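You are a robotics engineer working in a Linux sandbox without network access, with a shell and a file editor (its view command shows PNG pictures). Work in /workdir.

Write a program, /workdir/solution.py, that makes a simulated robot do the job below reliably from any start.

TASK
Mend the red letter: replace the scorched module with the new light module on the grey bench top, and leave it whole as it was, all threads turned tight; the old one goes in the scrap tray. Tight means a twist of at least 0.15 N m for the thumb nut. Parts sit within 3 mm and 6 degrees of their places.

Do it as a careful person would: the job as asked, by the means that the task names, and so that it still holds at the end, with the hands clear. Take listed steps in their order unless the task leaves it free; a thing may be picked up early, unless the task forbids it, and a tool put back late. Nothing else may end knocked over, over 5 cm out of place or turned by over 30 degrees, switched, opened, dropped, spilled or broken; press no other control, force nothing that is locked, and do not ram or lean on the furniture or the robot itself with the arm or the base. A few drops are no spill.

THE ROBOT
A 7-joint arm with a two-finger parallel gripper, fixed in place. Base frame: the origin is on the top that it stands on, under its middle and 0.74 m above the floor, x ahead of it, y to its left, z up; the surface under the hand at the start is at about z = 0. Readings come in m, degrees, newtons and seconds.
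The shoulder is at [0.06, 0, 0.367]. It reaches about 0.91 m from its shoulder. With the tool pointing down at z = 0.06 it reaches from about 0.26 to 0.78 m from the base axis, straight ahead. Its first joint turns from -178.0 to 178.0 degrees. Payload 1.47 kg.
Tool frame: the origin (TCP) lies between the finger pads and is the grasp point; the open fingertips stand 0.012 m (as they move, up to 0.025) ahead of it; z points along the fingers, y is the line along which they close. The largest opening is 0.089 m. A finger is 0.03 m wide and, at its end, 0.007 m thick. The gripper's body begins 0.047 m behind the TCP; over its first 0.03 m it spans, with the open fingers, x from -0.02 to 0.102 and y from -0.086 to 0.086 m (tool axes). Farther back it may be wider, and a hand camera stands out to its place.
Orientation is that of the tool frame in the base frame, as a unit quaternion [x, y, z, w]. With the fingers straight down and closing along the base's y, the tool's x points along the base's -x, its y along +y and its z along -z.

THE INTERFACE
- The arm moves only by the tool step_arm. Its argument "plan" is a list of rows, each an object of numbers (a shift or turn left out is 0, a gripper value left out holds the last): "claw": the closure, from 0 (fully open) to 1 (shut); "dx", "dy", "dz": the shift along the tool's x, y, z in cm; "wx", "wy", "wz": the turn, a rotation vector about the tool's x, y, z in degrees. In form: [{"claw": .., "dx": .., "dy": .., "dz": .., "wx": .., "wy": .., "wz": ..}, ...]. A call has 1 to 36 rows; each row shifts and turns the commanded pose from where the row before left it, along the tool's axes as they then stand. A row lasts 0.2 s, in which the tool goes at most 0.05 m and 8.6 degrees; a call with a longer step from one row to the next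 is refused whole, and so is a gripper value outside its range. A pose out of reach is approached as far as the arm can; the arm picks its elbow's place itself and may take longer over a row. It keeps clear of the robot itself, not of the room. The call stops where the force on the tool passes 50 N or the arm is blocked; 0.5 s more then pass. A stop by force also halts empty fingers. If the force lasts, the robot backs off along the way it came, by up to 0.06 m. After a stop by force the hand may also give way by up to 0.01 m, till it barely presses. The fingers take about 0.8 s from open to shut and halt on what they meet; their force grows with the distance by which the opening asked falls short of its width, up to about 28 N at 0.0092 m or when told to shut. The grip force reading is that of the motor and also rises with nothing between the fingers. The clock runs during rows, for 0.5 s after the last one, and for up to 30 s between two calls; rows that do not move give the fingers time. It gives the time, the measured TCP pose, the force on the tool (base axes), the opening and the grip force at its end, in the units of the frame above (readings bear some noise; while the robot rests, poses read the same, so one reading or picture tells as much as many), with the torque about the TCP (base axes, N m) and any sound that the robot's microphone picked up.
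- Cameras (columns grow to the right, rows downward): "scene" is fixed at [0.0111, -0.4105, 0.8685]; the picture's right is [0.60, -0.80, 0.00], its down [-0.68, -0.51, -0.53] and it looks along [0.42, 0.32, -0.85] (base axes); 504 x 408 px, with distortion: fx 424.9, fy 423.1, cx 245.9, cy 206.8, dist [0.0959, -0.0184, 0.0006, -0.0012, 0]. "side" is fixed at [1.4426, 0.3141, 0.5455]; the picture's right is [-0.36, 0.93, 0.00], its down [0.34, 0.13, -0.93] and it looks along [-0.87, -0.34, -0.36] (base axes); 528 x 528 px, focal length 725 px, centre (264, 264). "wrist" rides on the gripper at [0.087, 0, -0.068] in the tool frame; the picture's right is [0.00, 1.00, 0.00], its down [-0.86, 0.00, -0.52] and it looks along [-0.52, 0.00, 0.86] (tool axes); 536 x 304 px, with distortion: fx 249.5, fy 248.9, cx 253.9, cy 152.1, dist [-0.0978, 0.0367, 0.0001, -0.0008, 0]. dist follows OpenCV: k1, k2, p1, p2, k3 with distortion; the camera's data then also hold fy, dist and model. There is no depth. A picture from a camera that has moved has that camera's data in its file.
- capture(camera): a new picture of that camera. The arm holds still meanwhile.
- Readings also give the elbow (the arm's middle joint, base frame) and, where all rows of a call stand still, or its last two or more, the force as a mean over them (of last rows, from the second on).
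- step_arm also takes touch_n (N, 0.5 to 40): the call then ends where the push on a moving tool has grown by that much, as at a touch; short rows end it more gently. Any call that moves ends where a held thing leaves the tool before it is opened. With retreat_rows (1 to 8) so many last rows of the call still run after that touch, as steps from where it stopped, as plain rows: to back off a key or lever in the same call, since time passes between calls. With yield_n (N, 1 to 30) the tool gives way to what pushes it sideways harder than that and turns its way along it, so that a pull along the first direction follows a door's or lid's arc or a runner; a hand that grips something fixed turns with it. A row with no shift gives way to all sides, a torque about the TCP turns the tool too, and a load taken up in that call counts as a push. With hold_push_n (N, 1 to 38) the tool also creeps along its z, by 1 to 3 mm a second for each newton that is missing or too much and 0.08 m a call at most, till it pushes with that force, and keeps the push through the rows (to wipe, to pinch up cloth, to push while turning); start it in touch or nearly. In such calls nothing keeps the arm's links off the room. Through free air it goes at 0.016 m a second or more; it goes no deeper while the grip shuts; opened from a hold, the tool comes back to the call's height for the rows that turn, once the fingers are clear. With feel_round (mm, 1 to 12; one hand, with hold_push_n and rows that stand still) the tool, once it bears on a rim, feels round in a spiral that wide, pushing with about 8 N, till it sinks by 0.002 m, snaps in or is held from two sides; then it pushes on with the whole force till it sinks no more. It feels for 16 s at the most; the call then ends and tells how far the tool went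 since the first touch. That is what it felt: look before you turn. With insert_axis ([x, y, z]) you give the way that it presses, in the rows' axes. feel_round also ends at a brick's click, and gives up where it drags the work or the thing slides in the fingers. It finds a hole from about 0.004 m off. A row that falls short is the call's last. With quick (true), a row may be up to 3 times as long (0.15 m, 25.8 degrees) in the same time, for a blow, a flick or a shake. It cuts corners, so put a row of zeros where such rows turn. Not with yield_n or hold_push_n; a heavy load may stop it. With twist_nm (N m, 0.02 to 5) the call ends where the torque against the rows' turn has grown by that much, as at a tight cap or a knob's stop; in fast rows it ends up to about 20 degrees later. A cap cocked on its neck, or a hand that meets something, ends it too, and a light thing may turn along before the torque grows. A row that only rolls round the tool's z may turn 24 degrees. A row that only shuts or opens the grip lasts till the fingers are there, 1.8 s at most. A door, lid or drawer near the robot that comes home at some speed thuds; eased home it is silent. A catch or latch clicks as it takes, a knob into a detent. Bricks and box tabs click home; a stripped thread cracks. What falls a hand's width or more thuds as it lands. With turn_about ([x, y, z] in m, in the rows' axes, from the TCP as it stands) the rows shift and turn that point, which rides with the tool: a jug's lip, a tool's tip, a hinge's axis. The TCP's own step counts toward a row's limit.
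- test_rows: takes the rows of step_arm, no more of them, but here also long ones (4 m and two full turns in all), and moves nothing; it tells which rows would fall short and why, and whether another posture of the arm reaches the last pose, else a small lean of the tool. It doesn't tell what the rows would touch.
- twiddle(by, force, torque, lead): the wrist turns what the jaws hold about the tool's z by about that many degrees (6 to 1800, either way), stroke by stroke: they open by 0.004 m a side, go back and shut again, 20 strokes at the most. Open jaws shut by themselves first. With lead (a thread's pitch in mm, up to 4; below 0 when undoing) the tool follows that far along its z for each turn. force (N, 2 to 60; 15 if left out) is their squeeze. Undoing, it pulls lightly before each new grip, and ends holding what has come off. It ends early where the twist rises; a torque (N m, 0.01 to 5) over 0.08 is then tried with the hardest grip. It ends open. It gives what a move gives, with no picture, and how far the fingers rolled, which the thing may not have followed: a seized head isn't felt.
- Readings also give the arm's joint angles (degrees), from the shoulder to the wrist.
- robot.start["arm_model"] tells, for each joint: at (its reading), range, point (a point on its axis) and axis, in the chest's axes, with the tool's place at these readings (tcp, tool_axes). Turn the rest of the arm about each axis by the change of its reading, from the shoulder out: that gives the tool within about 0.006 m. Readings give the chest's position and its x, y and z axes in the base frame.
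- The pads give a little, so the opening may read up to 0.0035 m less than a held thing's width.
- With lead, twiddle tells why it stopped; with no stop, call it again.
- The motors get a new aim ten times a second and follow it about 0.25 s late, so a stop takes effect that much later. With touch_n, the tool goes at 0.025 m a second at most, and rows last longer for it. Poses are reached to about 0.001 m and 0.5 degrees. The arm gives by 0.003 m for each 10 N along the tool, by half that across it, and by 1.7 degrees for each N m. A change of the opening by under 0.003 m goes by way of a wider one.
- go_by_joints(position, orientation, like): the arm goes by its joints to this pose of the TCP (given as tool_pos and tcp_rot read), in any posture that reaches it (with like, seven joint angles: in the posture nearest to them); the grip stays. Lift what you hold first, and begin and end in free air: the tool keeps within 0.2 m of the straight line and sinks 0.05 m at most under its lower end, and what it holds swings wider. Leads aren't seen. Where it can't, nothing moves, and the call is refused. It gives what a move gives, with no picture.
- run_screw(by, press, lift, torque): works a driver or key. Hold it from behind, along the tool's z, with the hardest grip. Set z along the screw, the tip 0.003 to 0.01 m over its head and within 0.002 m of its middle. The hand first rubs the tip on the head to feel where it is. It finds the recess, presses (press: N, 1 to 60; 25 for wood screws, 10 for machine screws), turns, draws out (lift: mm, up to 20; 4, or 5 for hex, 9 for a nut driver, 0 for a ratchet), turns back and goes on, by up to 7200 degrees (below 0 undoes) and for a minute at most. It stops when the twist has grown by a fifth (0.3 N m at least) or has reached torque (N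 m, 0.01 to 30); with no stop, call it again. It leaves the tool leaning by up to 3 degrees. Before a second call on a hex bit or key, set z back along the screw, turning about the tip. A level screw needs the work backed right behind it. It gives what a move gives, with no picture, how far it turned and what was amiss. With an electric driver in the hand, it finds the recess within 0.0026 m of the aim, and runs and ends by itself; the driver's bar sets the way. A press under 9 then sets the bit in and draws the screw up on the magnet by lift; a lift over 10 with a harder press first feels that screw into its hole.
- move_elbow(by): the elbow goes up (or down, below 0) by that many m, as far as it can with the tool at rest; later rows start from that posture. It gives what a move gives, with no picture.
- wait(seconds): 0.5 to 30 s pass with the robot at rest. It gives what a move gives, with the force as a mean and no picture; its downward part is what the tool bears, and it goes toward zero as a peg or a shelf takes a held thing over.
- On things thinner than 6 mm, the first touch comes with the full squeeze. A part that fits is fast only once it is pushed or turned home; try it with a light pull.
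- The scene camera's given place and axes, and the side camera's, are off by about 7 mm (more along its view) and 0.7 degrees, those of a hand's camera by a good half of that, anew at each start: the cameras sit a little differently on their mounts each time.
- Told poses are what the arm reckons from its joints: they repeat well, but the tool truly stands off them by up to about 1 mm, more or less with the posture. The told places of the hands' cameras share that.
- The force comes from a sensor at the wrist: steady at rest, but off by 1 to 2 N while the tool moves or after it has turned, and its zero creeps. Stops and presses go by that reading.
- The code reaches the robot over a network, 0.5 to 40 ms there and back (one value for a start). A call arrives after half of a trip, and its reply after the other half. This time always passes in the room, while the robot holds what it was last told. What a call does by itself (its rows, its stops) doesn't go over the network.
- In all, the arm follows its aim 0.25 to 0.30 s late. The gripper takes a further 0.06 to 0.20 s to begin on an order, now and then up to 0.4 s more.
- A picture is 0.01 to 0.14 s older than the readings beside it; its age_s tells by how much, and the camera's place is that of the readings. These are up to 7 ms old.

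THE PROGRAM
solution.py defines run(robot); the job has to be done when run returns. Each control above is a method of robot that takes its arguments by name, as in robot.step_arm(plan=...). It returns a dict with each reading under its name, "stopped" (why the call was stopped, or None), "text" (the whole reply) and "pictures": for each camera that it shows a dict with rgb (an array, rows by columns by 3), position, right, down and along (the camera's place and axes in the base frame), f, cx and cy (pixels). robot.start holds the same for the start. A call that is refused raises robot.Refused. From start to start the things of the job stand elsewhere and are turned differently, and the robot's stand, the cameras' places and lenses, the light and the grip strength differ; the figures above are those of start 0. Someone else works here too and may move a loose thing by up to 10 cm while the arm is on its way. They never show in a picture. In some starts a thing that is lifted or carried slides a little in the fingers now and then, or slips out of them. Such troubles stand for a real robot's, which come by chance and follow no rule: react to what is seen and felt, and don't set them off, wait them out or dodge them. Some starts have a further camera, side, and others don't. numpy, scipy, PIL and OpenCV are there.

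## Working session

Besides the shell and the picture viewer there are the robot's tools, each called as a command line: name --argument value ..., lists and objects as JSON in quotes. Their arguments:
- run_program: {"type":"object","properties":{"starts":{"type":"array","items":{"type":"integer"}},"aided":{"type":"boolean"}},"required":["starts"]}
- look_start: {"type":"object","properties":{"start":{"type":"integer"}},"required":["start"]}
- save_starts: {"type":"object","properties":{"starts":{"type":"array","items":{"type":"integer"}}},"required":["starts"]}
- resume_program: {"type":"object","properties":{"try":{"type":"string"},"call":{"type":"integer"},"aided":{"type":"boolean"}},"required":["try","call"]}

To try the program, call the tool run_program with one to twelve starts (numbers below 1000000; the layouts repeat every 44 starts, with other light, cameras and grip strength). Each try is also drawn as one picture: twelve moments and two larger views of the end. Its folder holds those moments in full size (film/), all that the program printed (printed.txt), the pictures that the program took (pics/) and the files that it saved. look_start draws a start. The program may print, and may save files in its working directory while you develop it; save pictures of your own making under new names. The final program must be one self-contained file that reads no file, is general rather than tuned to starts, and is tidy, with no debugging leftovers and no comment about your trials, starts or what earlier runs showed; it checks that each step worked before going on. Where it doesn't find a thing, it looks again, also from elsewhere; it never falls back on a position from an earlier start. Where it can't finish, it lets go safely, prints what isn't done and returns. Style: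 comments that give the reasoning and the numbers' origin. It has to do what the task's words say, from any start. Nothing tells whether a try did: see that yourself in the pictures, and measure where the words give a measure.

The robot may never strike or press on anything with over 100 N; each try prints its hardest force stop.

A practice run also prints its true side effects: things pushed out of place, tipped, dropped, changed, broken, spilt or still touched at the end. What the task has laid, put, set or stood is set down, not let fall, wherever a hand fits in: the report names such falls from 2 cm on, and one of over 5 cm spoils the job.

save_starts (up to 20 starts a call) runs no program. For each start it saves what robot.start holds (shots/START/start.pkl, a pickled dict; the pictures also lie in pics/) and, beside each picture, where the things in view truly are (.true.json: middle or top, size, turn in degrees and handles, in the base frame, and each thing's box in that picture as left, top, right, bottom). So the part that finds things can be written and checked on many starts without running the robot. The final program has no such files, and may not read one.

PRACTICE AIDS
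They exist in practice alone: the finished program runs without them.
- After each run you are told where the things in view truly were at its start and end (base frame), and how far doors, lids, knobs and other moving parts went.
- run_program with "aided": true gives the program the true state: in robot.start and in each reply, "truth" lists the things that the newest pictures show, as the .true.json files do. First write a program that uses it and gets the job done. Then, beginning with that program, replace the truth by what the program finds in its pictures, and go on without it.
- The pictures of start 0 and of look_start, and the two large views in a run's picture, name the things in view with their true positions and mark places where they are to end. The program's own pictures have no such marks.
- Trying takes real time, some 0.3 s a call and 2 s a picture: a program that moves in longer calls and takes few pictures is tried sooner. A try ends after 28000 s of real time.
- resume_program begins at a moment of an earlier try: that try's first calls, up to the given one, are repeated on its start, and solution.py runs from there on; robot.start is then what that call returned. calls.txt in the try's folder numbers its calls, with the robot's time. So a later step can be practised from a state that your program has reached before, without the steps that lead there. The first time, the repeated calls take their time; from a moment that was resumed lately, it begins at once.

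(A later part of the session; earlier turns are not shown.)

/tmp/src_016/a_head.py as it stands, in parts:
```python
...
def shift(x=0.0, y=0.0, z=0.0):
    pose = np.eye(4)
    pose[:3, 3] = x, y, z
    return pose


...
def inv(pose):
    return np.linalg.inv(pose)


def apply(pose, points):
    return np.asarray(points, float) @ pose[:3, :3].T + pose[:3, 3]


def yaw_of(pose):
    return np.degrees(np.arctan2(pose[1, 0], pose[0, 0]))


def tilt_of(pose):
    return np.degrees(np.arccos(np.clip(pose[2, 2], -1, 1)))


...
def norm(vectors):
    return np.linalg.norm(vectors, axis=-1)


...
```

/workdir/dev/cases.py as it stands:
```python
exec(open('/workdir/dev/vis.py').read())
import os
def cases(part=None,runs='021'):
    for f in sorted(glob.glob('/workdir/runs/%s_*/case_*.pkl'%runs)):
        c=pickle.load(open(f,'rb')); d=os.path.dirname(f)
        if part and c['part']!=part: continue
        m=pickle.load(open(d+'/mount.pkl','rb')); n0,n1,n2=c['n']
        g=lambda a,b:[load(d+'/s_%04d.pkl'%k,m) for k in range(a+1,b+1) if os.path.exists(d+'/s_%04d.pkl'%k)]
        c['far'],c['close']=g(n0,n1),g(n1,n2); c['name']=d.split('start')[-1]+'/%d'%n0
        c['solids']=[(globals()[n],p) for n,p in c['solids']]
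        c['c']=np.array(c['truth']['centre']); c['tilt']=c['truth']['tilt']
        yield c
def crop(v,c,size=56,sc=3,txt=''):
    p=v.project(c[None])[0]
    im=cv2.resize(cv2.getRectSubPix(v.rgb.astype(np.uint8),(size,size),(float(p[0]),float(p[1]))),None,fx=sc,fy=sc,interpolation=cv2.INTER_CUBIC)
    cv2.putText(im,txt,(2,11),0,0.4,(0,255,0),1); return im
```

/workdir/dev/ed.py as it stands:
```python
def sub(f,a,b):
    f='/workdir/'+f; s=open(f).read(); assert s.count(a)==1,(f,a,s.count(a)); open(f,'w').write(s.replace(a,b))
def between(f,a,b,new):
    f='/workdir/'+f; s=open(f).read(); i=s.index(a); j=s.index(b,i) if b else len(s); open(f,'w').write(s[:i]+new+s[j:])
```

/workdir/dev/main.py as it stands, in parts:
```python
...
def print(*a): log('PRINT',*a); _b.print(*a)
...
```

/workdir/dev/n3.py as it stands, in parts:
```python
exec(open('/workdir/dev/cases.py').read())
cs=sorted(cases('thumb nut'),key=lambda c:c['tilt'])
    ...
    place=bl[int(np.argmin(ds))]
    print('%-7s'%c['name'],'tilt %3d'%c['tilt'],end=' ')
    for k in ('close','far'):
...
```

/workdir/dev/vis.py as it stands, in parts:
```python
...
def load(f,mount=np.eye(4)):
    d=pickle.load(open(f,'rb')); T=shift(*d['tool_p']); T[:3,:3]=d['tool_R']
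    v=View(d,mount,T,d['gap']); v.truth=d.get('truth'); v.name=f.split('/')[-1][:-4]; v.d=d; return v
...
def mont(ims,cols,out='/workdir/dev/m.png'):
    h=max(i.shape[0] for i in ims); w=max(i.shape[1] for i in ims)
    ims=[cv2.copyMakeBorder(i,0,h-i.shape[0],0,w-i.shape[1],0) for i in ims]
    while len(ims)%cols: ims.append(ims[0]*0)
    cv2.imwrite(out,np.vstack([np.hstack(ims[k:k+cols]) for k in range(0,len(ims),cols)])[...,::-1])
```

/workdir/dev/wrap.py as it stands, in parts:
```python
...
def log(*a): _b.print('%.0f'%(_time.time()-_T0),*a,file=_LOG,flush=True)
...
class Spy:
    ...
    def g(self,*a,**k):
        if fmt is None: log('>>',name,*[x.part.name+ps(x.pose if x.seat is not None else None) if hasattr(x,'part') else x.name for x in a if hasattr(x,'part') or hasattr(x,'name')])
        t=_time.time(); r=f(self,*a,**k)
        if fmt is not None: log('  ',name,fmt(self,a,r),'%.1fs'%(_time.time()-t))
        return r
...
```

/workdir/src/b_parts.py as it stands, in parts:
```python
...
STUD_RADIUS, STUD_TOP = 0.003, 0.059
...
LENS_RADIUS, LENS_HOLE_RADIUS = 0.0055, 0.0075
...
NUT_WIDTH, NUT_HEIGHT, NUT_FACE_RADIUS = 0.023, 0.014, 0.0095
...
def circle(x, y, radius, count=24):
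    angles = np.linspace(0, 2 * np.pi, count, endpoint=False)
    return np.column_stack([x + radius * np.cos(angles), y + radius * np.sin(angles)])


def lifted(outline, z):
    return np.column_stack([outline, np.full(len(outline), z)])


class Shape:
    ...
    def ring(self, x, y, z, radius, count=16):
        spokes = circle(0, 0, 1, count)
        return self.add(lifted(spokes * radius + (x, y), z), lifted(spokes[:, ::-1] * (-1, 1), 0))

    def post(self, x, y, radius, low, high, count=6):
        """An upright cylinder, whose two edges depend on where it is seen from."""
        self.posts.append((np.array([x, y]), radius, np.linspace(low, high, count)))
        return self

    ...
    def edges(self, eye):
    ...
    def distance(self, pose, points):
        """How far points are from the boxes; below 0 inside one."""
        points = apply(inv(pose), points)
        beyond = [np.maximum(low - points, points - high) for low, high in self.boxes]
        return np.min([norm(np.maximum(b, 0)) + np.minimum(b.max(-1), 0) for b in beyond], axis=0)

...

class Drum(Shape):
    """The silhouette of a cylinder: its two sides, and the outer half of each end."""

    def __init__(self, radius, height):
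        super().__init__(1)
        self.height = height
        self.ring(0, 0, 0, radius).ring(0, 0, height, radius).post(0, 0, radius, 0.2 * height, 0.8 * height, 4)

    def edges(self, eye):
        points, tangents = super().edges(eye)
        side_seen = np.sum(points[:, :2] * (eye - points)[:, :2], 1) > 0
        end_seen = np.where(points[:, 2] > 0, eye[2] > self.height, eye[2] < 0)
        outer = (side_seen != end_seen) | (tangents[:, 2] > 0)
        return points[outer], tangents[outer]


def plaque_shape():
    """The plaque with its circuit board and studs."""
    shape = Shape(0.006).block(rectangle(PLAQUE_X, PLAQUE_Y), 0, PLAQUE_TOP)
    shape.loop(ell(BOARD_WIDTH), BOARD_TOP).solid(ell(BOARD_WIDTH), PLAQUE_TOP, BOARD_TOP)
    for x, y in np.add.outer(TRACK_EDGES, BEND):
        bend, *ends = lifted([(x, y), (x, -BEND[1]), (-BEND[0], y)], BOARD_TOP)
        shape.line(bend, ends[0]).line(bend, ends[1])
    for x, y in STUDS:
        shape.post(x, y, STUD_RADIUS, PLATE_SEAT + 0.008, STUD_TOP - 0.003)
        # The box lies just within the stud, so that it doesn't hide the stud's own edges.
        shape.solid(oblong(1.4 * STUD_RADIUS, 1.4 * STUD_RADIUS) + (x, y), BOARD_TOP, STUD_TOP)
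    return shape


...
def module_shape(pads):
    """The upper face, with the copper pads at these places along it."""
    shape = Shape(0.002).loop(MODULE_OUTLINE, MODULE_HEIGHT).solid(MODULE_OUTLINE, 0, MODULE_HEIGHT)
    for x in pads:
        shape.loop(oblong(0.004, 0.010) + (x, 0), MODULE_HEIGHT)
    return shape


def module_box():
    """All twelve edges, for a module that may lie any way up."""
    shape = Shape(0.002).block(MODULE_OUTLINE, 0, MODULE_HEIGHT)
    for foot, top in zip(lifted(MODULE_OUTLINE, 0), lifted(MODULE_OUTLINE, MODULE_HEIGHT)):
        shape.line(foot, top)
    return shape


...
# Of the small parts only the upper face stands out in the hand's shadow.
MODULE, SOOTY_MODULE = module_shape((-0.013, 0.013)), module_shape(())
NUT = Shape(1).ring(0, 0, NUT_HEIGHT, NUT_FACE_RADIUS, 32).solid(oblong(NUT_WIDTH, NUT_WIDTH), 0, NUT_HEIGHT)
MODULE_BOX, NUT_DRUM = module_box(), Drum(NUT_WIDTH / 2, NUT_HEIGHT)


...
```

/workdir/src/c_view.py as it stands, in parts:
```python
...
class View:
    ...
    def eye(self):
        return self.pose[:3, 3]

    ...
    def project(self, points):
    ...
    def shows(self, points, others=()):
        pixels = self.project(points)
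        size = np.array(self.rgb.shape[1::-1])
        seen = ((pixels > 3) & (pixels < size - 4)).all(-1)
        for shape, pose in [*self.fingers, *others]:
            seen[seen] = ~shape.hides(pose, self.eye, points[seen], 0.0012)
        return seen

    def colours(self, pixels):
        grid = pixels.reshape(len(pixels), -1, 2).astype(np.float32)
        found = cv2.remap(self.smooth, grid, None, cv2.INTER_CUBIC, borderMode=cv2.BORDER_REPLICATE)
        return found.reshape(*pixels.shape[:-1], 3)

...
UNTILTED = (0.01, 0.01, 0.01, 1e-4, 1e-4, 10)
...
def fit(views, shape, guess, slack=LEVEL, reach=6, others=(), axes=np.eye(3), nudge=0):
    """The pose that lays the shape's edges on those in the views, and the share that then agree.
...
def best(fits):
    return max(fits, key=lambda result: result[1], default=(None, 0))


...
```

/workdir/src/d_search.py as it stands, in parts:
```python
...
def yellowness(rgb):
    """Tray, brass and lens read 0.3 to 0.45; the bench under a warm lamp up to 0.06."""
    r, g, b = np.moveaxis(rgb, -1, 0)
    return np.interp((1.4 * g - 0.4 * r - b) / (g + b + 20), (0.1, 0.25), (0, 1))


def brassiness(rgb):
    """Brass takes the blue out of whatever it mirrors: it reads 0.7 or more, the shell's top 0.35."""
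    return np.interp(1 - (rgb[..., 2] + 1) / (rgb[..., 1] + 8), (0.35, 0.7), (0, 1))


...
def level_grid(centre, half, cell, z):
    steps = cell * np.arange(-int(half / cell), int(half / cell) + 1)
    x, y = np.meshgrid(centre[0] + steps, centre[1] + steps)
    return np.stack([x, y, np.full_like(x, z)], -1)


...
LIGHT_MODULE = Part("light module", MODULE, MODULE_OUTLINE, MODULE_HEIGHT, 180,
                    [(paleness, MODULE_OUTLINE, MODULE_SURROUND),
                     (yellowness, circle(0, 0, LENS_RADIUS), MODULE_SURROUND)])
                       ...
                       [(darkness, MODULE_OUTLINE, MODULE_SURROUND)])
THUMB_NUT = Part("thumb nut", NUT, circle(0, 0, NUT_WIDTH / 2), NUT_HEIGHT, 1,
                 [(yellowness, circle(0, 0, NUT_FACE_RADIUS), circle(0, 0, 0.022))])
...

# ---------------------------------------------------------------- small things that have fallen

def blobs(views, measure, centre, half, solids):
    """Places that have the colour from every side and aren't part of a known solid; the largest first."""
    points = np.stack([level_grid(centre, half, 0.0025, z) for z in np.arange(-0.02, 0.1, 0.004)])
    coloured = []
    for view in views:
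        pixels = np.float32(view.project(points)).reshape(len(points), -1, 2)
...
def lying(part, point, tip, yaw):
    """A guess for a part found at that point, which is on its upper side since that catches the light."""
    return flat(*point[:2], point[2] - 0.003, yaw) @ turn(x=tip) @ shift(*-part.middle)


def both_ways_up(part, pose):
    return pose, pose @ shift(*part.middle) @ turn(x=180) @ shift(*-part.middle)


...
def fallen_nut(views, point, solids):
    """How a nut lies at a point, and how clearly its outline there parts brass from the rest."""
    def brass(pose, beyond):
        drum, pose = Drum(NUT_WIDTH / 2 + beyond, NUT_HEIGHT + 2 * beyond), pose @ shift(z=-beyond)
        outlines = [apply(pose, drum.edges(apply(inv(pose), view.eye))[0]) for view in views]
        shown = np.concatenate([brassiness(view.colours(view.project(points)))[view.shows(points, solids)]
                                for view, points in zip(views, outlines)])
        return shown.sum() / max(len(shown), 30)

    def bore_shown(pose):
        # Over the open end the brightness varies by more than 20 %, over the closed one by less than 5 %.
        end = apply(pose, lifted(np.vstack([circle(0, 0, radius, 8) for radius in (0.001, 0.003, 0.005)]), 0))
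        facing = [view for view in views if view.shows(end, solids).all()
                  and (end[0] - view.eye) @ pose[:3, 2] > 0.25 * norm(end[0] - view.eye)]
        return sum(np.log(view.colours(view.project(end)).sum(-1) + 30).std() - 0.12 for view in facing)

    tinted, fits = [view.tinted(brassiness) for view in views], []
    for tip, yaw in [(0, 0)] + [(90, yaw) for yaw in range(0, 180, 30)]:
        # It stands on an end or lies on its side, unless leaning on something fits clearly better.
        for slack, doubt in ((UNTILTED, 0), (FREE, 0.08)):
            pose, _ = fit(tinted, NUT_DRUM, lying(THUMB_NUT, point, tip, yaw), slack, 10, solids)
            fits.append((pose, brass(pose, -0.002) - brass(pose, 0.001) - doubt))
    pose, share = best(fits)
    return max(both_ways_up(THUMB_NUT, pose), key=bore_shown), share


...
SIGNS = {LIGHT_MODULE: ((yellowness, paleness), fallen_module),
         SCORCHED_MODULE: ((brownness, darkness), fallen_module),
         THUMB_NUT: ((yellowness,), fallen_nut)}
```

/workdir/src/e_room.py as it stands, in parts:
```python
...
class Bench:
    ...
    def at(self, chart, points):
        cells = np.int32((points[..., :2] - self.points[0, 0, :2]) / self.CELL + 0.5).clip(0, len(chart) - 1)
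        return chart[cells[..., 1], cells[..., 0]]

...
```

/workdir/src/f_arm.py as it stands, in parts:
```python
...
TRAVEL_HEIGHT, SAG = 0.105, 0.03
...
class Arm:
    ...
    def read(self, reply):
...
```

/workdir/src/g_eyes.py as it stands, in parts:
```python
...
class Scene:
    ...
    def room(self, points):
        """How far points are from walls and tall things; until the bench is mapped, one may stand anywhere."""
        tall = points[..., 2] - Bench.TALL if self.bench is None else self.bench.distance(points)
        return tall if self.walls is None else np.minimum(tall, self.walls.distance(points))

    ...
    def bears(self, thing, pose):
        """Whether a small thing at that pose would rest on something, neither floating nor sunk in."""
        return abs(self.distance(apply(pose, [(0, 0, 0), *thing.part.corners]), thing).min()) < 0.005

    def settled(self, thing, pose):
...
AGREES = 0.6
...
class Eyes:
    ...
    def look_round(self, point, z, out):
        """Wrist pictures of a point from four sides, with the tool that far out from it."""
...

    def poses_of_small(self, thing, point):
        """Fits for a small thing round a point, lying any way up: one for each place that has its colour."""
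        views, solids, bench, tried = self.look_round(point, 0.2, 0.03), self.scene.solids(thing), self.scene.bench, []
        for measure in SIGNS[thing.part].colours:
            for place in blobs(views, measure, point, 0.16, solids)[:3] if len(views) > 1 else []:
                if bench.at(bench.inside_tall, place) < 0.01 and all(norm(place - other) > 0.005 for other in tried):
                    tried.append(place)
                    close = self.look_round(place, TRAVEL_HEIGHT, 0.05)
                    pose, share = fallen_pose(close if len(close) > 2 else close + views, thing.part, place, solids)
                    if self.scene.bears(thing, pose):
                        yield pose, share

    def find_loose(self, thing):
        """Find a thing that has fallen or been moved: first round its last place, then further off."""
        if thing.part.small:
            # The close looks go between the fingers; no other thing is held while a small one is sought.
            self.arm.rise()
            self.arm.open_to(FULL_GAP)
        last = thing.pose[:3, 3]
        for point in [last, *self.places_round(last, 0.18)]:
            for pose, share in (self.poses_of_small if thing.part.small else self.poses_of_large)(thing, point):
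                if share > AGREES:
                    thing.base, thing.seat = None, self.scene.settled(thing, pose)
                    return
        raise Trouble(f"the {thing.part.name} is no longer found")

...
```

```bash
cd /workdir && cat > dev/n5.py <<'E'
exec(open('/workdir/dev/cases.py').read())
cs=sorted(cases('thumb nut'),key=lambda c:c['tilt'])
SH=float(sys.argv[1])
def brass(views,solids,pose, beyond):
    drum, pose = Drum(NUT_WIDTH / 2 + beyond, NUT_HEIGHT + 2 * beyond), pose @ shift(z=-beyond)
    outlines = [apply(pose, drum.edges(apply(inv(pose), view.eye))[0]) for view in views]
    shown = np.concatenate([brassiness(view.colours(view.project(points)))[view.shows(points, solids)]
                            for view, points in zip(views, outlines)])
    return shown.sum() / max(len(shown), 30)
D=Drum(NUT_WIDTH/2-SH,NUT_HEIGHT-2*SH)
for c in cs:
    bl=blobs(c['far'],yellowness,c['point'],0.16,c['solids'])
    place=bl[int(np.argmin([norm(b-c['c']) for b in bl]))]
    print('%-7s'%c['name'],'tilt %3d'%c['tilt'],end=' ')
    for views in (c['close'],c['close']+c['far']):
        tinted=[v.tinted(brassiness) for v in views]; res={0:[],90:[]}
        for tip, yaw in [(0, 0)] + [(90, yaw) for yaw in range(0, 180, 30)]:
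            p,s=fit(tinted,D,lying(THUMB_NUT,place,tip,yaw)@shift(z=SH),UNTILTED,10,c['solids']); p=p@shift(z=-SH)
            pr=np.array([brass(views,c['solids'],p,b) for b in np.arange(-0.003,0.0016,0.0005)])
            res[tip].append(((pr[:-3]-pr[3:]).max(),(pr[:-6]-pr[6:]).max(),s,-3+.75+.5*(pr[:-3]-pr[3:]).argmax()))
        print(*['%d: %.2f %.2f %.2f %.2f '%(k,*max(v)) for k,v in res.items()],end='| ')
    print()
E
OMP_NUM_THREADS=1 python dev/n5.py 0.0008
```

```text
0/135   tilt   0 0: 0.64 0.84 0.64 -0.25  90: 0.65 0.82 0.51 -0.75 | 0: 0.59 0.81 0.62 -0.25  90: 0.47 0.73 0.52 -0.75 | 
10/134  tilt   0 0: 0.71 0.94 0.84 -0.25  90: 0.56 0.85 0.55 -0.25 | 0: 0.66 0.91 0.90 -0.25  90: 0.50 0.79 0.56 -0.75 | 
14/74   tilt   0 0: 0.69 0.90 0.66 -0.25  90: 0.64 0.89 0.56 -0.75 | 0: 0.67 0.89 0.67 -0.25  90: 0.48 0.77 0.47 -0.75 | 
26/71   tilt   0 0: 0.69 0.88 0.55 -0.25  90: 0.71 0.91 0.65 -0.75 | 0: 0.68 0.89 0.71 -0.25  90: 0.50 0.79 0.57 -0.25 | 
34/72   tilt   0 0: 0.65 0.88 0.78 -0.75  90: 0.69 0.88 0.54 -0.75 | 0: 0.61 0.89 0.65 -0.25  90: 0.51 0.82 0.45 -0.75 | 
41/74   tilt   0 0: 0.67 0.92 0.79 -0.75  90: 0.57 0.88 0.66 -0.75 | 0: 0.64 0.90 0.86 -0.75  90: 0.52 0.83 0.57 -0.25 | 
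42/72   tilt   0 0: 0.62 0.80 0.68 -0.75  90: 0.55 0.76 0.42 -0.75 | 0: 0.54 0.77 0.71 -0.75  90: 0.43 0.68 0.46 -0.75 | 
42/135  tilt   0 0: 0.75 0.95 0.94 -0.75  90: 0.52 0.86 0.55 -0.75 | 0: 0.63 0.83 0.89 -0.75  90: 0.48 0.74 0.53 -0.75 | 
5/185   tilt   0 0: 0.61 0.87 0.59 -0.75  90: 0.51 0.78 0.47 -0.75 | 0: 0.56 0.84 0.70 -0.75  90: 0.48 0.75 0.51 -0.75 | 
58/141  tilt   0 0: 0.42 0.61 0.49 -0.75  90: 0.42 0.59 0.56 -0.75 | 0: 0.49 0.74 0.57 -1.25  90: 0.39 0.62 0.47 -1.25 | 
14/133  tilt  90 0: 0.48 0.78 0.45 -1.25  90: 0.68 0.84 0.84 -1.25 | 0: 0.39 0.67 0.42 -1.25  90: 0.63 0.83 0.77 -1.25 | 
18/132  tilt  90 0: 0.55 0.84 0.55 -1.25  90: 0.71 0.89 0.79 -0.75 | 0: 0.44 0.69 0.43 -1.25  90: 0.65 0.86 0.77 -0.75 | 
30/149  tilt  90 0: 0.20 0.33 0.32 -0.75  90: 0.28 0.49 0.42 -0.75 | 0: 0.20 0.37 0.35 -0.25  90: 0.28 0.49 0.42 -0.75 | 
58/71   tilt  90 0: 0.37 0.62 0.44 -0.75  90: 0.38 0.61 0.45 -0.25 | 0: 0.34 0.57 0.49 -0.75  90: 0.41 0.66 0.51 -0.25 | 
62/131  tilt  90 0: 0.44 0.59 0.62 -0.75  90: 0.48 0.68 0.52 -0.25 | 0: 0.38 0.61 0.55 -0.75  90: 0.41 0.67 0.46 -0.25 | 
0/71    tilt 180 0: 0.77 0.87 0.82 -1.25  90: 0.54 0.78 0.60 -0.75 | 0: 0.62 0.80 0.76 -1.25  90: 0.45 0.71 0.59 -0.75 | 
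10/71   tilt 180 0: 0.74 0.90 0.98 -1.25  90: 0.57 0.79 0.64 -0.75 | 0: 0.62 0.82 0.84 -1.25  90: 0.49 0.78 0.61 -0.75 | 
18/74   tilt 180 0: 0.80 0.92 0.94 -0.75  90: 0.58 0.79 0.65 -0.75 | 0: 0.65 0.85 0.93 -0.75  90: 0.49 0.72 0.60 -0.75 | 
26/135  tilt 180 0: 0.63 0.87 0.64 -0.25  90: 0.50 0.81 0.44 -0.25 | 0: 0.49 0.72 0.59 -0.25  90: 0.46 0.73 0.52 -0.25 | 
30/83   tilt 180 0: 0.66 0.88 0.75 -0.75  90: 0.53 0.81 0.49 -0.25 | 0: 0.55 0.77 0.72 -0.75  90: 0.44 0.70 0.52 -0.25 | 
34/131  tilt 180 0: 0.69 0.87 0.96 -0.75  90: 0.53 0.82 0.62 -0.75 | 0: 0.68 0.89 0.89 -1.25  90: 0.52 0.79 0.63 -0.75 | 
41/137  tilt 180 0: 0.74 0.89 0.92 -1.25  90: 0.54 0.82 0.59 -0.75 | 0: 0.65 0.82 0.86 -1.25  90: 0.51 0.73 0.62 -0.75 | 
5/71    tilt 180 0: 0.66 0.86 0.86 -0.75  90: 0.52 0.80 0.48 -0.75 | 0: 0.57 0.78 0.73 -0.75  90: 0.45 0.73 0.56 -0.75 | 
62/71   tilt 180 0: 0.73 0.92 0.94 -1.25  90: 0.56 0.84 0.58 -0.75 | 0: 0.62 0.85 0.85 -1.25  90: 0.49 0.76 0.58 -0.75 | 
```

```bash
cd /workdir && python - <<'E'
exec(open('/workdir/dev/ed.py').read())
between('src/b_parts.py','class Drum(Shape):','def plaque_shape','''class Drum(Shape):
    """The silhouette of the nut, grown by that much: its two sides, and the outer half of each end."""

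    def __init__(self, grown):
        super().__init__(1)
        radius, self.low, self.high = NUT_WIDTH / 2 + grown, -grown, NUT_HEIGHT + grown
        self.ring(0, 0, self.low, radius).ring(0, 0, self.high, radius)
        self.post(0, 0, radius, 0.2 * NUT_HEIGHT, 0.8 * NUT_HEIGHT, 4)

    def edges(self, eye):
        points, tangents = super().edges(eye)
        side_seen = np.sum(points[:, :2] * (eye - points)[:, :2], 1) > 0
        end_seen = np.where(points[:, 2] > NUT_HEIGHT / 2, eye[2] > self.high, eye[2] < self.low)
        outer = (side_seen != end_seen) | (tangents[:, 2] > 0)
        return points[outer], tangents[outer]


''')
sub('src/b_parts.py','MODULE_BOX, NUT_DRUM = module_box(), Drum(NUT_WIDTH / 2, NUT_HEIGHT)\n','')
sub('src/b_parts.py','MODULE, SOOTY_MODULE = module_shape((-0.013, 0.013)), module_shape(())','MODULE, SOOTY_MODULE, MODULE_BOX = module_shape((-0.013, 0.013)), module_shape(()), module_box()')
between('src/d_search.py','    def brass(pose, beyond):','    def bore_shown','''    def brass(pose, beyond):
        outlines = [apply(pose, Drum(beyond - BLUR).edges(apply(inv(pose), view.eye))[0]) for view in views]
        shown = np.concatenate([brassiness(view.colours(view.project(points)))[view.shows(points, solids)]
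                                for view, points in zip(views, outlines)])
        return shown.sum() / max(len(shown), 30)

''')
sub('src/d_search.py','fit(tinted, NUT_DRUM,','fit(tinted, Drum(-BLUR),')
sub('src/d_search.py','brass(pose, -0.002) - brass(pose, 0.001)','brass(pose, -0.0015) - brass(pose, 0.0015)')
sub('src/d_search.py','''have fallen

def blobs''','''have fallen

# The knurls and the blur make a nut look this much smaller all round.
BLUR = 0.0008


def blobs''')
between('src/g_eyes.py','    def poses_of_small','    def find_loose','''    def poses_of_small(self, thing, point):
        """Fits for a small thing round a point, lying any way up: one for each likely place that has its colour."""
        views, solids, bench = self.look_round(point, 0.2, 0.03), self.scene.solids(thing), self.scene.bench
        colours, fallen = SIGNS[thing.part]
        for measure in colours if len(views) > 1 else ():
            places = [place for place in blobs(views, measure, point, 0.16, solids)
                      if bench.at(bench.inside_tall, place) < 0.01]
            ranked = sorted(((fallen(views, place, solids)[1], *place) for place in places[:8]), reverse=True)
            for place in [np.array(place) for share, *place in ranked[:2] if share > AGREES / 2]:
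                pose, share = fallen(views + self.look_round(place, TRAVEL_HEIGHT, 0.05), place, solids)
                if self.scene.bears(thing, pose):
                    yield pose, share

''')
sub('src/g_eyes.py','''        return abs(self.distance(apply(pose, [(0, 0, 0), *thing.part.corners]), thing).min()) < 0.005
''','''        middle, *rest = self.distance(apply(pose, [thing.part.middle, (0, 0, 0), *thing.part.corners]), thing)
        # A nut may have a stud in its middle, and an overturned module rests on its lens.
        return middle > -STUD_RADIUS and -0.005 < min(rest) < LENS_RADIUS + 0.002
''')
E
cat > dev/n6.py <<'E'
exec(open('/workdir/dev/cases.py').read())
part={'n':THUMB_NUT,'m':LIGHT_MODULE}[sys.argv[1]]
cs=sorted(cases(part.name),key=lambda c:c['tilt'])
for c in cs:
    print('%-7s'%c['name'],'tilt %3d'%c['tilt'],end=' '); cols,fallen=SIGNS[part]
    for m in cols:
        bl=blobs(c['far'],m,c['point'],0.16,c['solids'])[:8]
        r=sorted([(fallen(c['far'],b,c['solids'])[1],norm(b-c['c'])<0.02,k) for k,b in enumerate(bl)],reverse=True)
        print(m.__name__[:4],*['%.2f%s'%(s,'*'*int(t)) for s,t,k in r[:4]],end=' ')
        if r and r[0][1]:
            pose,share=fallen(c['far']+c['close'],bl[r[0][2]],c['solids'])
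            print('=>',(apply(pose,(0,0,.007 if part is THUMB_NUT else .008))-c['c'])*1e3,'tilt %.0f ax %.0f share %.2f'%(tilt_of(pose),np.degrees(np.arctan2(pose[1,2],pose[0,2])),share),end=''); break
    print()
E
OMP_NUM_THREADS=1 python dev/n6.py n & OMP_NUM_THREADS=1 python dev/n6.py m > /tmp/n4.txt; wait; cat /tmp/n4.txt
```

```text
0/135   tilt   0 yell 0.74* => [-0.91 -0.37  0.28] tilt 0 ax 22 share 0.78
10/134  tilt   0 yell 0.84* => [0.49 0.52 0.67] tilt 0 ax 91 share 0.89
14/74   tilt   0 yell 0.81* 0.15 => [-0.17 -0.91  0.45] tilt 0 ax -3 share 0.85
26/71   tilt   0 yell 0.82* 0.21 => [-0.19  0.72  0.27] tilt 0 ax 166 share 0.83
34/72   tilt   0 yell 0.82* 0.02 => [-0.43 -0.78  0.06] tilt 0 ax -95 share 0.85
41/74   tilt   0 yell 0.84* 0.17 => [0.44 0.54 0.39] tilt 0 ax -72 share 0.88
42/72   tilt   0 yell 0.71* 0.04 => [ 0.85 -0.41  0.38] tilt 0 ax 73 share 0.75
42/135  tilt   0 yell 0.73* => [ 0.48 -0.97  0.75] tilt 0 ax 108 share 0.83
5/185   tilt   0 yell 0.78* 0.02 => [ 1.03 -1.02 -0.03] tilt 0 ax 32 share 0.82
58/141  tilt   0 yell 0.77* => [-0.56  1.23 -0.19] tilt 0 ax 91 share 0.69
14/133  tilt  90 yell 0.79* => [ 0.34 -1.64 -0.35] tilt 90 ax 167 share 0.81
18/132  tilt  90 yell 0.82* => [ 0.62 -0.02 -0.56] tilt 90 ax -86 share 0.85
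30/149  tilt  90 yell 0.08* 0.04 => [ 3.21  2.14 -4.11] tilt 90 ax -0 share 0.40
58/71   tilt  90 yell 0.68* 0.18 0.17 0.09 => [-1.95  1.53  0.76] tilt 90 ax -34 share 0.62
62/131  tilt  90 yell 0.55* 0.37 0.14 => [ 0.34 -2.22  0.51] tilt 180 ax 104 share 0.59
0/71    tilt 180 yell 0.63* 0.02 => [-1.01 -0.99  1.25] tilt 180 ax 127 share 0.75
10/71   tilt 180 yell 0.71* 0.02 => [0.18 0.12 1.73] tilt 180 ax 35 share 0.81
18/74   tilt 180 yell 0.77* => [ 0.35 -1.1   1.19] tilt 180 ax 125 share 0.85
26/135  tilt 180 yell 0.55* => [0.81 1.18 1.92] tilt 180 ax 178 share 0.70
30/83   tilt 180 yell 0.72* => [-0.23 -0.69  1.87] tilt 180 ax 154 share 0.76
34/131  tilt 180 yell 0.82* 0.24 => [-0.83 -0.18  1.32] tilt 180 ax 86 share 0.85
41/137  tilt 180 yell 0.72* 0.03 => [-0.04  0.15  1.22] tilt 180 ax 114 share 0.82
5/71    tilt 180 yell 0.71* => [0.95 0.12 1.39] tilt 180 ax 155 share 0.76
62/71   tilt 180 yell 0.75* => [ 0.23 -0.93  1.32] tilt 180 ax -174 share 0.83
0/241   tilt   0 yell 0.92* => [-0.78 -0.11 -0.06] tilt 1 ax 66 share 0.92
18/162  tilt   0 yell 0.88* => [ 0.03 -0.45 -0.21] tilt 0 ax 99 share 0.86
26/167  tilt   0 yell 0.82* 0.38 => [ 0.64  0.74 -0.14] tilt 1 ax 47 share 0.79
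30/181  tilt   0 yell 0.87* => [-0.35 -0.66 -0.07] tilt 1 ax 96 share 0.89
34/161  tilt  90 yell 0.52 pale 0.84* => [-0.78 -0.71  0.  ] tilt 89 ax 37 share 0.81
5/217   tilt  90 yell 0.28 pale 0.76* 0.47 0.43 0.39 => [ 0.59 -0.34 -0.05] tilt 89 ax -83 share 0.78
10/166  tilt 132 yell pale 0.89* 0.54 0.53 0.47 => [ 0.32 -0.15  0.08] tilt 131 ax 33 share 0.87
14/163  tilt 132 yell pale 0.87* 0.35 0.30 => [-0.04 -1.01 -0.25] tilt 136 ax 136 share 0.84
62/164  tilt 132 yell pale 0.93* 0.65 0.56 0.50 => [ 0.34 -0.61  0.03] tilt 134 ax -69 share 0.87
58/181  tilt 160 yell pale 0.81* 0.54 0.53 0.46 => [-0.46  2.67 -0.75] tilt 161 ax 0 share 0.80
42/170  tilt 180 yell 0.68 pale 0.82* 0.68 0.63 0.61 => [-0.1  -1.67  0.67] tilt 179 ax -63 share 0.84
```

```bash
cd /workdir && python - <<'E'
exec(open('/workdir/dev/ed.py').read())
between('src/d_search.py','    def brass(pose, beyond):','    def bore_shown','''    def shown(measure, point_sets):
        found = np.concatenate([measure(view.colours(view.project(points)))[view.shows(points, solids)]
                                for view, points in zip(views, point_sets)])
        return found.sum() / max(len(found), 30)

    def brass(pose, beyond):
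        drum = Drum(beyond - BLUR)
        return shown(brassiness, [apply(pose, drum.edges(apply(inv(pose), view.eye))[0]) for view in views])

    def yellow_on_top(pose):
        # An end that faces up mirrors the pale room.
        end = apply(pose, lifted(circle(0, 0, 0.008), NUT_HEIGHT))
        return shown(yellowness, [end] * len(views)) if tilt_of(pose) < 30 else 1

''')
sub('src/d_search.py','fits.append((pose, brass(pose, -0.0015) - brass(pose, 0.0015) - doubt))','fits.append((pose, (brass(pose, -0.0015) - brass(pose, 0.0015)) * yellow_on_top(pose) - doubt))')
E
cat > dev/n7.py <<'E'
exec(open('/workdir/dev/cases.py').read())
for d in ('019_start124',):
    d='/workdir/runs/'+d; m=pickle.load(open(d+'/mount.pkl','rb'))
    f=sorted(glob.glob(d+'/loose_*.pkl'))[0]; so,name,pose=pickle.load(open(f,'rb')); n=int(f[-8:-4])
    so=[(globals()[k],p) for k,p in so]
    vs=[load(g,m) for g in sorted(glob.glob(d+'/s_*.pkl')) if int(g[-8:-4])>n][:12]
    print([(v.name,round(v.tool[2,3],3)) for v in vs])
    for b in blobs(vs[:4],yellowness,pose[:3,3],0.16,so):
        for k in (4,8):
            p,s=fallen_nut(vs[:k],b,so); print(b*1e3,apply(p,THUMB_NUT.middle)*1e3,tilt_of(p),p[:3,2],s)
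E
OMP_NUM_THREADS=1 python dev/n6.py n & OMP_NUM_THREADS=1 python dev/n7.py > /tmp/n4.txt; wait; cat /tmp/n4.txt
```

```text
0/135   tilt   0 yell 0.74* => [-0.91 -0.37  0.28] tilt 0 ax 22 share 0.77
10/134  tilt   0 yell 0.84* => [0.49 0.52 0.67] tilt 0 ax 91 share 0.89
14/74   tilt   0 yell 0.80* 0.15 => [-0.17 -0.91  0.45] tilt 0 ax -3 share 0.82
26/71   tilt   0 yell 0.79* 0.21 => [-0.19  0.72  0.27] tilt 0 ax 166 share 0.82
34/72   tilt   0 yell 0.80* 0.02 => [-0.43 -0.78  0.06] tilt 0 ax -95 share 0.85
41/74   tilt   0 yell 0.84* 0.17 => [0.44 0.54 0.39] tilt 0 ax -72 share 0.88
42/72   tilt   0 yell 0.70* 0.04 => [ 0.85 -0.41  0.38] tilt 0 ax 73 share 0.73
42/135  tilt   0 yell 0.73* => [ 0.48 -0.97  0.75] tilt 0 ax 108 share 0.83
5/185   tilt   0 yell 0.77* 0.02 => [ 1.03 -1.02 -0.03] tilt 0 ax 32 share 0.82
58/141  tilt   0 yell 0.77* => [-0.13  1.23 -1.43] tilt 90 ax 89 share 0.63
14/133  tilt  90 yell 0.79* => [ 0.34 -1.64 -0.35] tilt 90 ax 167 share 0.81
18/132  tilt  90 yell 0.82* => [ 0.62 -0.02 -0.56] tilt 90 ax -86 share 0.85
30/149  tilt  90 yell 0.08* 0.04 => [ 3.21  2.14 -4.11] tilt 90 ax -0 share 0.40
58/71   tilt  90 yell 0.68* 0.18 0.17 0.09 => [-1.95  1.53  0.76] tilt 90 ax -34 share 0.62
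62/131  tilt  90 yell 0.51* 0.37 0.14 => [ 0.44 -1.76  0.12] tilt 90 ax 73 share 0.57
0/71    tilt 180 yell 0.62* 0.02 => [-1.01 -0.99  1.25] tilt 180 ax 127 share 0.73
10/71   tilt 180 yell 0.70* 0.02 => [0.18 0.12 1.73] tilt 180 ax 35 share 0.81
18/74   tilt 180 yell 0.75* => [ 0.35 -1.1   1.19] tilt 180 ax 125 share 0.84
26/135  tilt 180 yell 0.54* => [0.81 1.18 1.92] tilt 180 ax 178 share 0.69
30/83   tilt 180 yell 0.70* => [-0.23 -0.69  1.87] tilt 180 ax 154 share 0.74
34/131  tilt 180 yell 0.82* 0.24 => [-0.83 -0.18  1.32] tilt 180 ax 86 share 0.83
41/137  tilt 180 yell 0.72* 0.03 => [-0.04  0.15  1.22] tilt 180 ax 114 share 0.81
5/71    tilt 180 yell 0.69* => [0.95 0.12 1.39] tilt 180 ax 155 share 0.76
62/71   tilt 180 yell 0.74* => [ 0.23 -0.93  1.32] tilt 180 ax -174 share 0.83
[('s_0242', np.float64(0.2)), ('s_0244', np.float64(0.2)), ('s_0246', np.float64(0.2)), ('s_0248', np.float64(0.2)), ('s_0250', np.float64(0.105)), ('s_0252', np.float64(0.105)), ('s_0254', np.float64(0.105)), ('s_0256', np.float64(0.105)), ('s_0258', np.float64(0.106)), ('s_0260', np.float64(0.105)), ('s_0262', np.float64(0.106)), ('s_0264', np.float64(0.105))]
[638.15 134.49  27.38] [650.14 139.71   9.03] 90.00000000025959 [ 0.02 -1.   -0.  ] 0.03779399915347004
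[638.15 134.49  27.38] [639.43 137.13  26.06] 89.99999999883929 [-0.4  -0.92  0.  ] 0.012270121550073343
[552.29  20.23  66.79] [552.82  20.37  62.43] 89.9999999984769 [-0.47 -0.88  0.  ] 0.6369901179861861
[552.29  20.23  66.79] [552.36  21.42  61.63] 89.99999999600847 [-1.    0.09  0.  ] 0.6415580897883719
```

```bash
cd /workdir && cat > dev/nutray.py <<'E'
from scipy import optimize
def fallen_nut(views, point, solids, dbg=False):
    square = level_grid((0, 0), 0.024, 0.0012, 0).reshape(-1, 3)
    eyes, rays, colours = [], [], []
    for view in views:
        points = point + square @ Rotation.align_vectors([point - view.eye], [(0, 0, 1)])[0].as_matrix().T
        points = points[view.shows(points + 0.025 * (view.eye - points) / norm(view.eye - point), solids)]
        if len(points):
            eyes += [view.eye] * len(points)
            rays += list(points - view.eye)
            colours += list(view.colours(view.project(points)))
    eyes, rays, brass, yellow = np.array(eyes), np.array(rays), brassiness(np.array(colours)), yellowness(np.array(colours))

    def drawn(pose, grown=-BLUR):
        start, way = apply(inv(pose), eyes) - THUMB_NUT.middle, rays @ pose[:3, :3] + 1e-12
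        a, b = np.sum(way[:, :2] ** 2, 1), np.sum(start[:, :2] * way[:, :2], 1)
        root = np.sqrt(np.maximum(b * b - a * (np.sum(start[:, :2] ** 2, 1) - (NUT_WIDTH / 2 + grown) ** 2), 0))
        half = (NUT_HEIGHT / 2 + grown) / np.abs(way[:, 2])
        side, end = (-b - root) / a, -start[:, 2] / way[:, 2] - half
        hit = np.maximum(side, end) < np.minimum(side + 2 * root / a, end + 2 * half)
        normal = np.where((side > end)[:, None], (start + side[:, None] * way) * (1, 1, 0), (0, 0, 1))
        mirrored = way - 2 * normal * (np.sum(normal * way, 1) / np.sum(normal ** 2, 1))[:, None]
        return hit, hit & (mirrored @ pose[2, :3] > 0)

    def misfit(pose):
        hit, up = drawn(pose)
        return -(np.sum(brass[hit] - 0.5) + np.sum(yellow[up] - 0.5) + W * np.sum(yellow[hit & ~up]))

    fits = []
    for tip, yaw in [(0, 0)] + [(90, yaw) for yaw in range(0, 180, 45)]:
        def posed(x):
            return lying(THUMB_NUT, point + 0.004 * x[:3], tip, yaw + 25 * x[3])
        r = optimize.minimize(lambda x: misfit(posed(x)), np.zeros(4), method="Nelder-Mead",
                              options={"initial_simplex": np.vstack([np.eye(4), np.full(4, -0.5)]), "maxfev": 100})
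        fits.append((posed(r.x), -r.fun))
    pose, _ = best(fits)
    hit, up = drawn(pose); around = drawn(pose, 0.005)[0] & ~drawn(pose, 0.001)[0]
    share = min(brass[hit].mean(), yellow[up].mean()) - yellow[around].mean()
    if dbg: print('[%s]'%' '.join('%.0f@%.0f'%(s,yaw_of(p)%180) for p,s in fits),end=' ')
    def bore_shown(pose):
        end = apply(pose, lifted(np.vstack([circle(0, 0, radius, 8) for radius in (0.001, 0.003, 0.005)]), 0))
        facing = [view for view in views if view.shows(end, solids).all()
                  and (end[0] - view.eye) @ pose[:3, 2] > 0.25 * norm(end[0] - view.eye)]
        return sum(np.log(view.colours(view.project(end)).sum(-1) + 30).std() - 0.12 for view in facing)
    return max(both_ways_up(THUMB_NUT, pose), key=bore_shown), share
W=0.3
E
cat > dev/n8.py <<'E'
exec(open('/workdir/dev/cases.py').read()); exec(open('/workdir/dev/nutray.py').read())
cs=sorted(cases('thumb nut'),key=lambda c:c['tilt'])
d='/workdir/runs/019_start124'; m=pickle.load(open(d+'/mount.pkl','rb'))
f=sorted(glob.glob(d+'/loose_*.pkl'))[0]; so,name,pose=pickle.load(open(f,'rb')); n=int(f[-8:-4])
vs=[load(g,m) for g in sorted(glob.glob(d+'/s_*.pkl')) if int(g[-8:-4])>n][:12]
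cs.append(dict(name='124',tilt=90,far=vs[:4],close=vs[8:],point=pose[:3,3],solids=[(globals()[k],p) for k,p in so],c=np.array((.551,.02,.062))))
ims=[]
for c in cs:
    t=time.time(); print('%-7s'%c['name'],'tilt %3d'%c['tilt'],end=' ')
    bl=blobs(c['far'],yellowness,c['point'],0.16,c['solids'])[:8]
    r=sorted([(fallen_nut(c['far'],b,c['solids'])[1],norm(b-c['c'])<0.02,k) for k,b in enumerate(bl)],reverse=True)
    print(*['%.2f%s'%(s,'*'*int(t)) for s,t,k in r[:4]],end=' ')
    pose,share=fallen_nut(c['far']+c['close'],bl[[k for s,t,k in r if t][0]],c['solids'],True)
    print('=>',(apply(pose,(0,0,.007))-c['c'])*1e3,'tilt %.0f share %.2f %.1fs'%(tilt_of(pose),share,time.time()-t))
    if c['tilt']==90:
      for v in c['far']+(c['close']*2)[:4]:
        im=crop(v,c['c'],txt='%s t%d'%(c['name'],c['tilt'])); o=v.project(c['c'][None])[0]
        for z,col in ((0,(0,0,255)),(.014,(0,255,0))):
            for p in (v.project(apply(pose,lifted(circle(0,0,.011,40),z)))-o+28)*3: cv2.circle(im,(int(p[0]),int(p[1])),0,col,-1)
        ims.append(im)
mont(ims,8,'/workdir/dev/m0.png')
E
OMP_NUM_THREADS=1 python dev/n8.py 2>&1 | grep -v Warn
```

```text
  ret = ret.dtype.type(ret / rcount)
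0/135   tilt   0 0.92* [1831@9 1566@151 1589@69 1596@69 1568@153] => [-0.97 -0.65 -0.93] tilt 0 share 0.95 2.0s
10/134  tilt   0 0.87* [2015@8 1682@14 1681@14 1669@110 1671@102] => [0.3  0.72 0.2 ] tilt 0 share 0.91 1.9s
14/74   tilt   0 0.94* 0.11 [1785@4 1550@51 1549@50 1544@136 1549@140] => [-0.03 -0.98 -1.06] tilt 0 share 0.95 2.2s
26/71   tilt   0 0.96* 0.25 [1804@8 1574@43 1573@44 1579@128 1573@131] => [ 0.05  0.5  -0.93] tilt 0 share 0.96 2.2s
34/72   tilt   0 0.94* -0.00 [1790@6 1563@34 1553@40 1563@121 1560@126] => [-0.55 -1.11 -1.09] tilt 0 share 0.95 2.5s
41/74   tilt   0 0.93* 0.39 [2003@14 1691@23 1692@23 1685@111 1685@111] => [ 0.45  0.41 -0.31] tilt 0 share 0.93 2.1s
42/72   tilt   0 0.90* 0.03 [1786@20 1551@47 1548@54 1544@141 1541@144] => [ 0.75 -1.09 -0.83] tilt 0 share 0.92 2.3s
42/135  tilt   0 0.74* [1744@174 1484@35 1488@42 1482@132 1484@131] => [ 0.46 -1.05  0.1 ] tilt 0 share 0.82 1.8s
5/185   tilt   0 0.89* 0.58 [1801@10 1573@26 1575@36 1565@126 1566@126] => [ 1.18 -0.76 -1.33] tilt 0 share 0.92 2.0s
58/141  tilt   0 0.82* [1241@3 1137@17 1137@19 1120@111 1128@169] => [-0.56  1.54 -2.08] tilt 0 share 0.72 1.8s
14/133  tilt  90 0.76* [1159@10 1150@22 1322@79 1321@81 1151@22] => [ 0.65 -1.74 -0.56] tilt 90 share 0.79 1.8s
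18/132  tilt  90 0.80* [1353@12 1471@5 1471@6 1260@89 1470@5] => [ 0.47 -0.05 -0.84] tilt 90 share 0.82 1.9s
30/149  tilt  90 0.48* -0.10 [809@174 786@5 788@4 694@105 697@104] => [-0.42  0.62 -0.59] tilt 180 share 0.79 1.7s
58/71   tilt  90 0.94* 0.30 0.13 0.10 [1301@7 1308@55 1308@55 1309@57 1204@123] => [-1.8   1.74  1.26] tilt 90 share 0.94 2.8s
62/131  tilt  90 0.91* 0.43 0.27 [1161@15 1280@176 1287@3 1078@114 1277@175] => [ 0.15 -1.17 -0.97] tilt 90 share 0.92 2.7s
0/71    tilt 180 0.72* -0.10 [1611@8 1426@162 1431@70 1427@67 1427@157] => [-0.94 -0.8   0.91] tilt 180 share 0.76 2.6s
10/71   tilt 180 0.77* -0.08 [1768@1 1512@46 1518@49 1524@138 1523@138] => [0.07 0.36 0.98] tilt 180 share 0.81 2.6s
18/74   tilt 180 0.81* [1807@11 1584@16 1564@91 1560@107 1584@17] => [ 0.52 -1.02  0.72] tilt 180 share 0.85 1.9s
26/135  tilt 180 0.86* [1864@15 1563@16 1566@11 1571@104 1569@106] => [0.34 0.67 1.23] tilt 180 share 0.89 1.7s
30/83   tilt 180 0.81* [1899@13 1595@8 1600@86 1601@89 1592@9] => [-0.43 -0.62  1.11] tilt 180 share 0.87 1.9s
34/131  tilt 180 0.80* 0.40 [1552@24 1344@7 1357@69 1359@78 1338@165] => [-0.95 -0.2   0.62] tilt 180 share 0.82 2.0s
41/137  tilt 180 0.79* -0.05 [1771@174 1528@162 1511@47 1516@88 1528@159] => [-0.14  0.33  0.83] tilt 180 share 0.82 2.7s
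5/71    tilt 180 0.84* [1840@11 1573@5 1573@103 1577@98 1566@9] => [0.76 0.23 0.56] tilt 180 share 0.86 1.9s
62/71   tilt 180 0.81* [1813@172 1573@178 1577@96 1577@94 1572@180] => [ 0.43 -0.87  0.89] tilt 180 share 0.84 1.8s
124     tilt  90 0.96* -0.01 [1458@180 1342@171 1573@91 1573@91 1336@167] => [ 1.65  0.99 -0.38] tilt 90 share 0.95 2.3s
```

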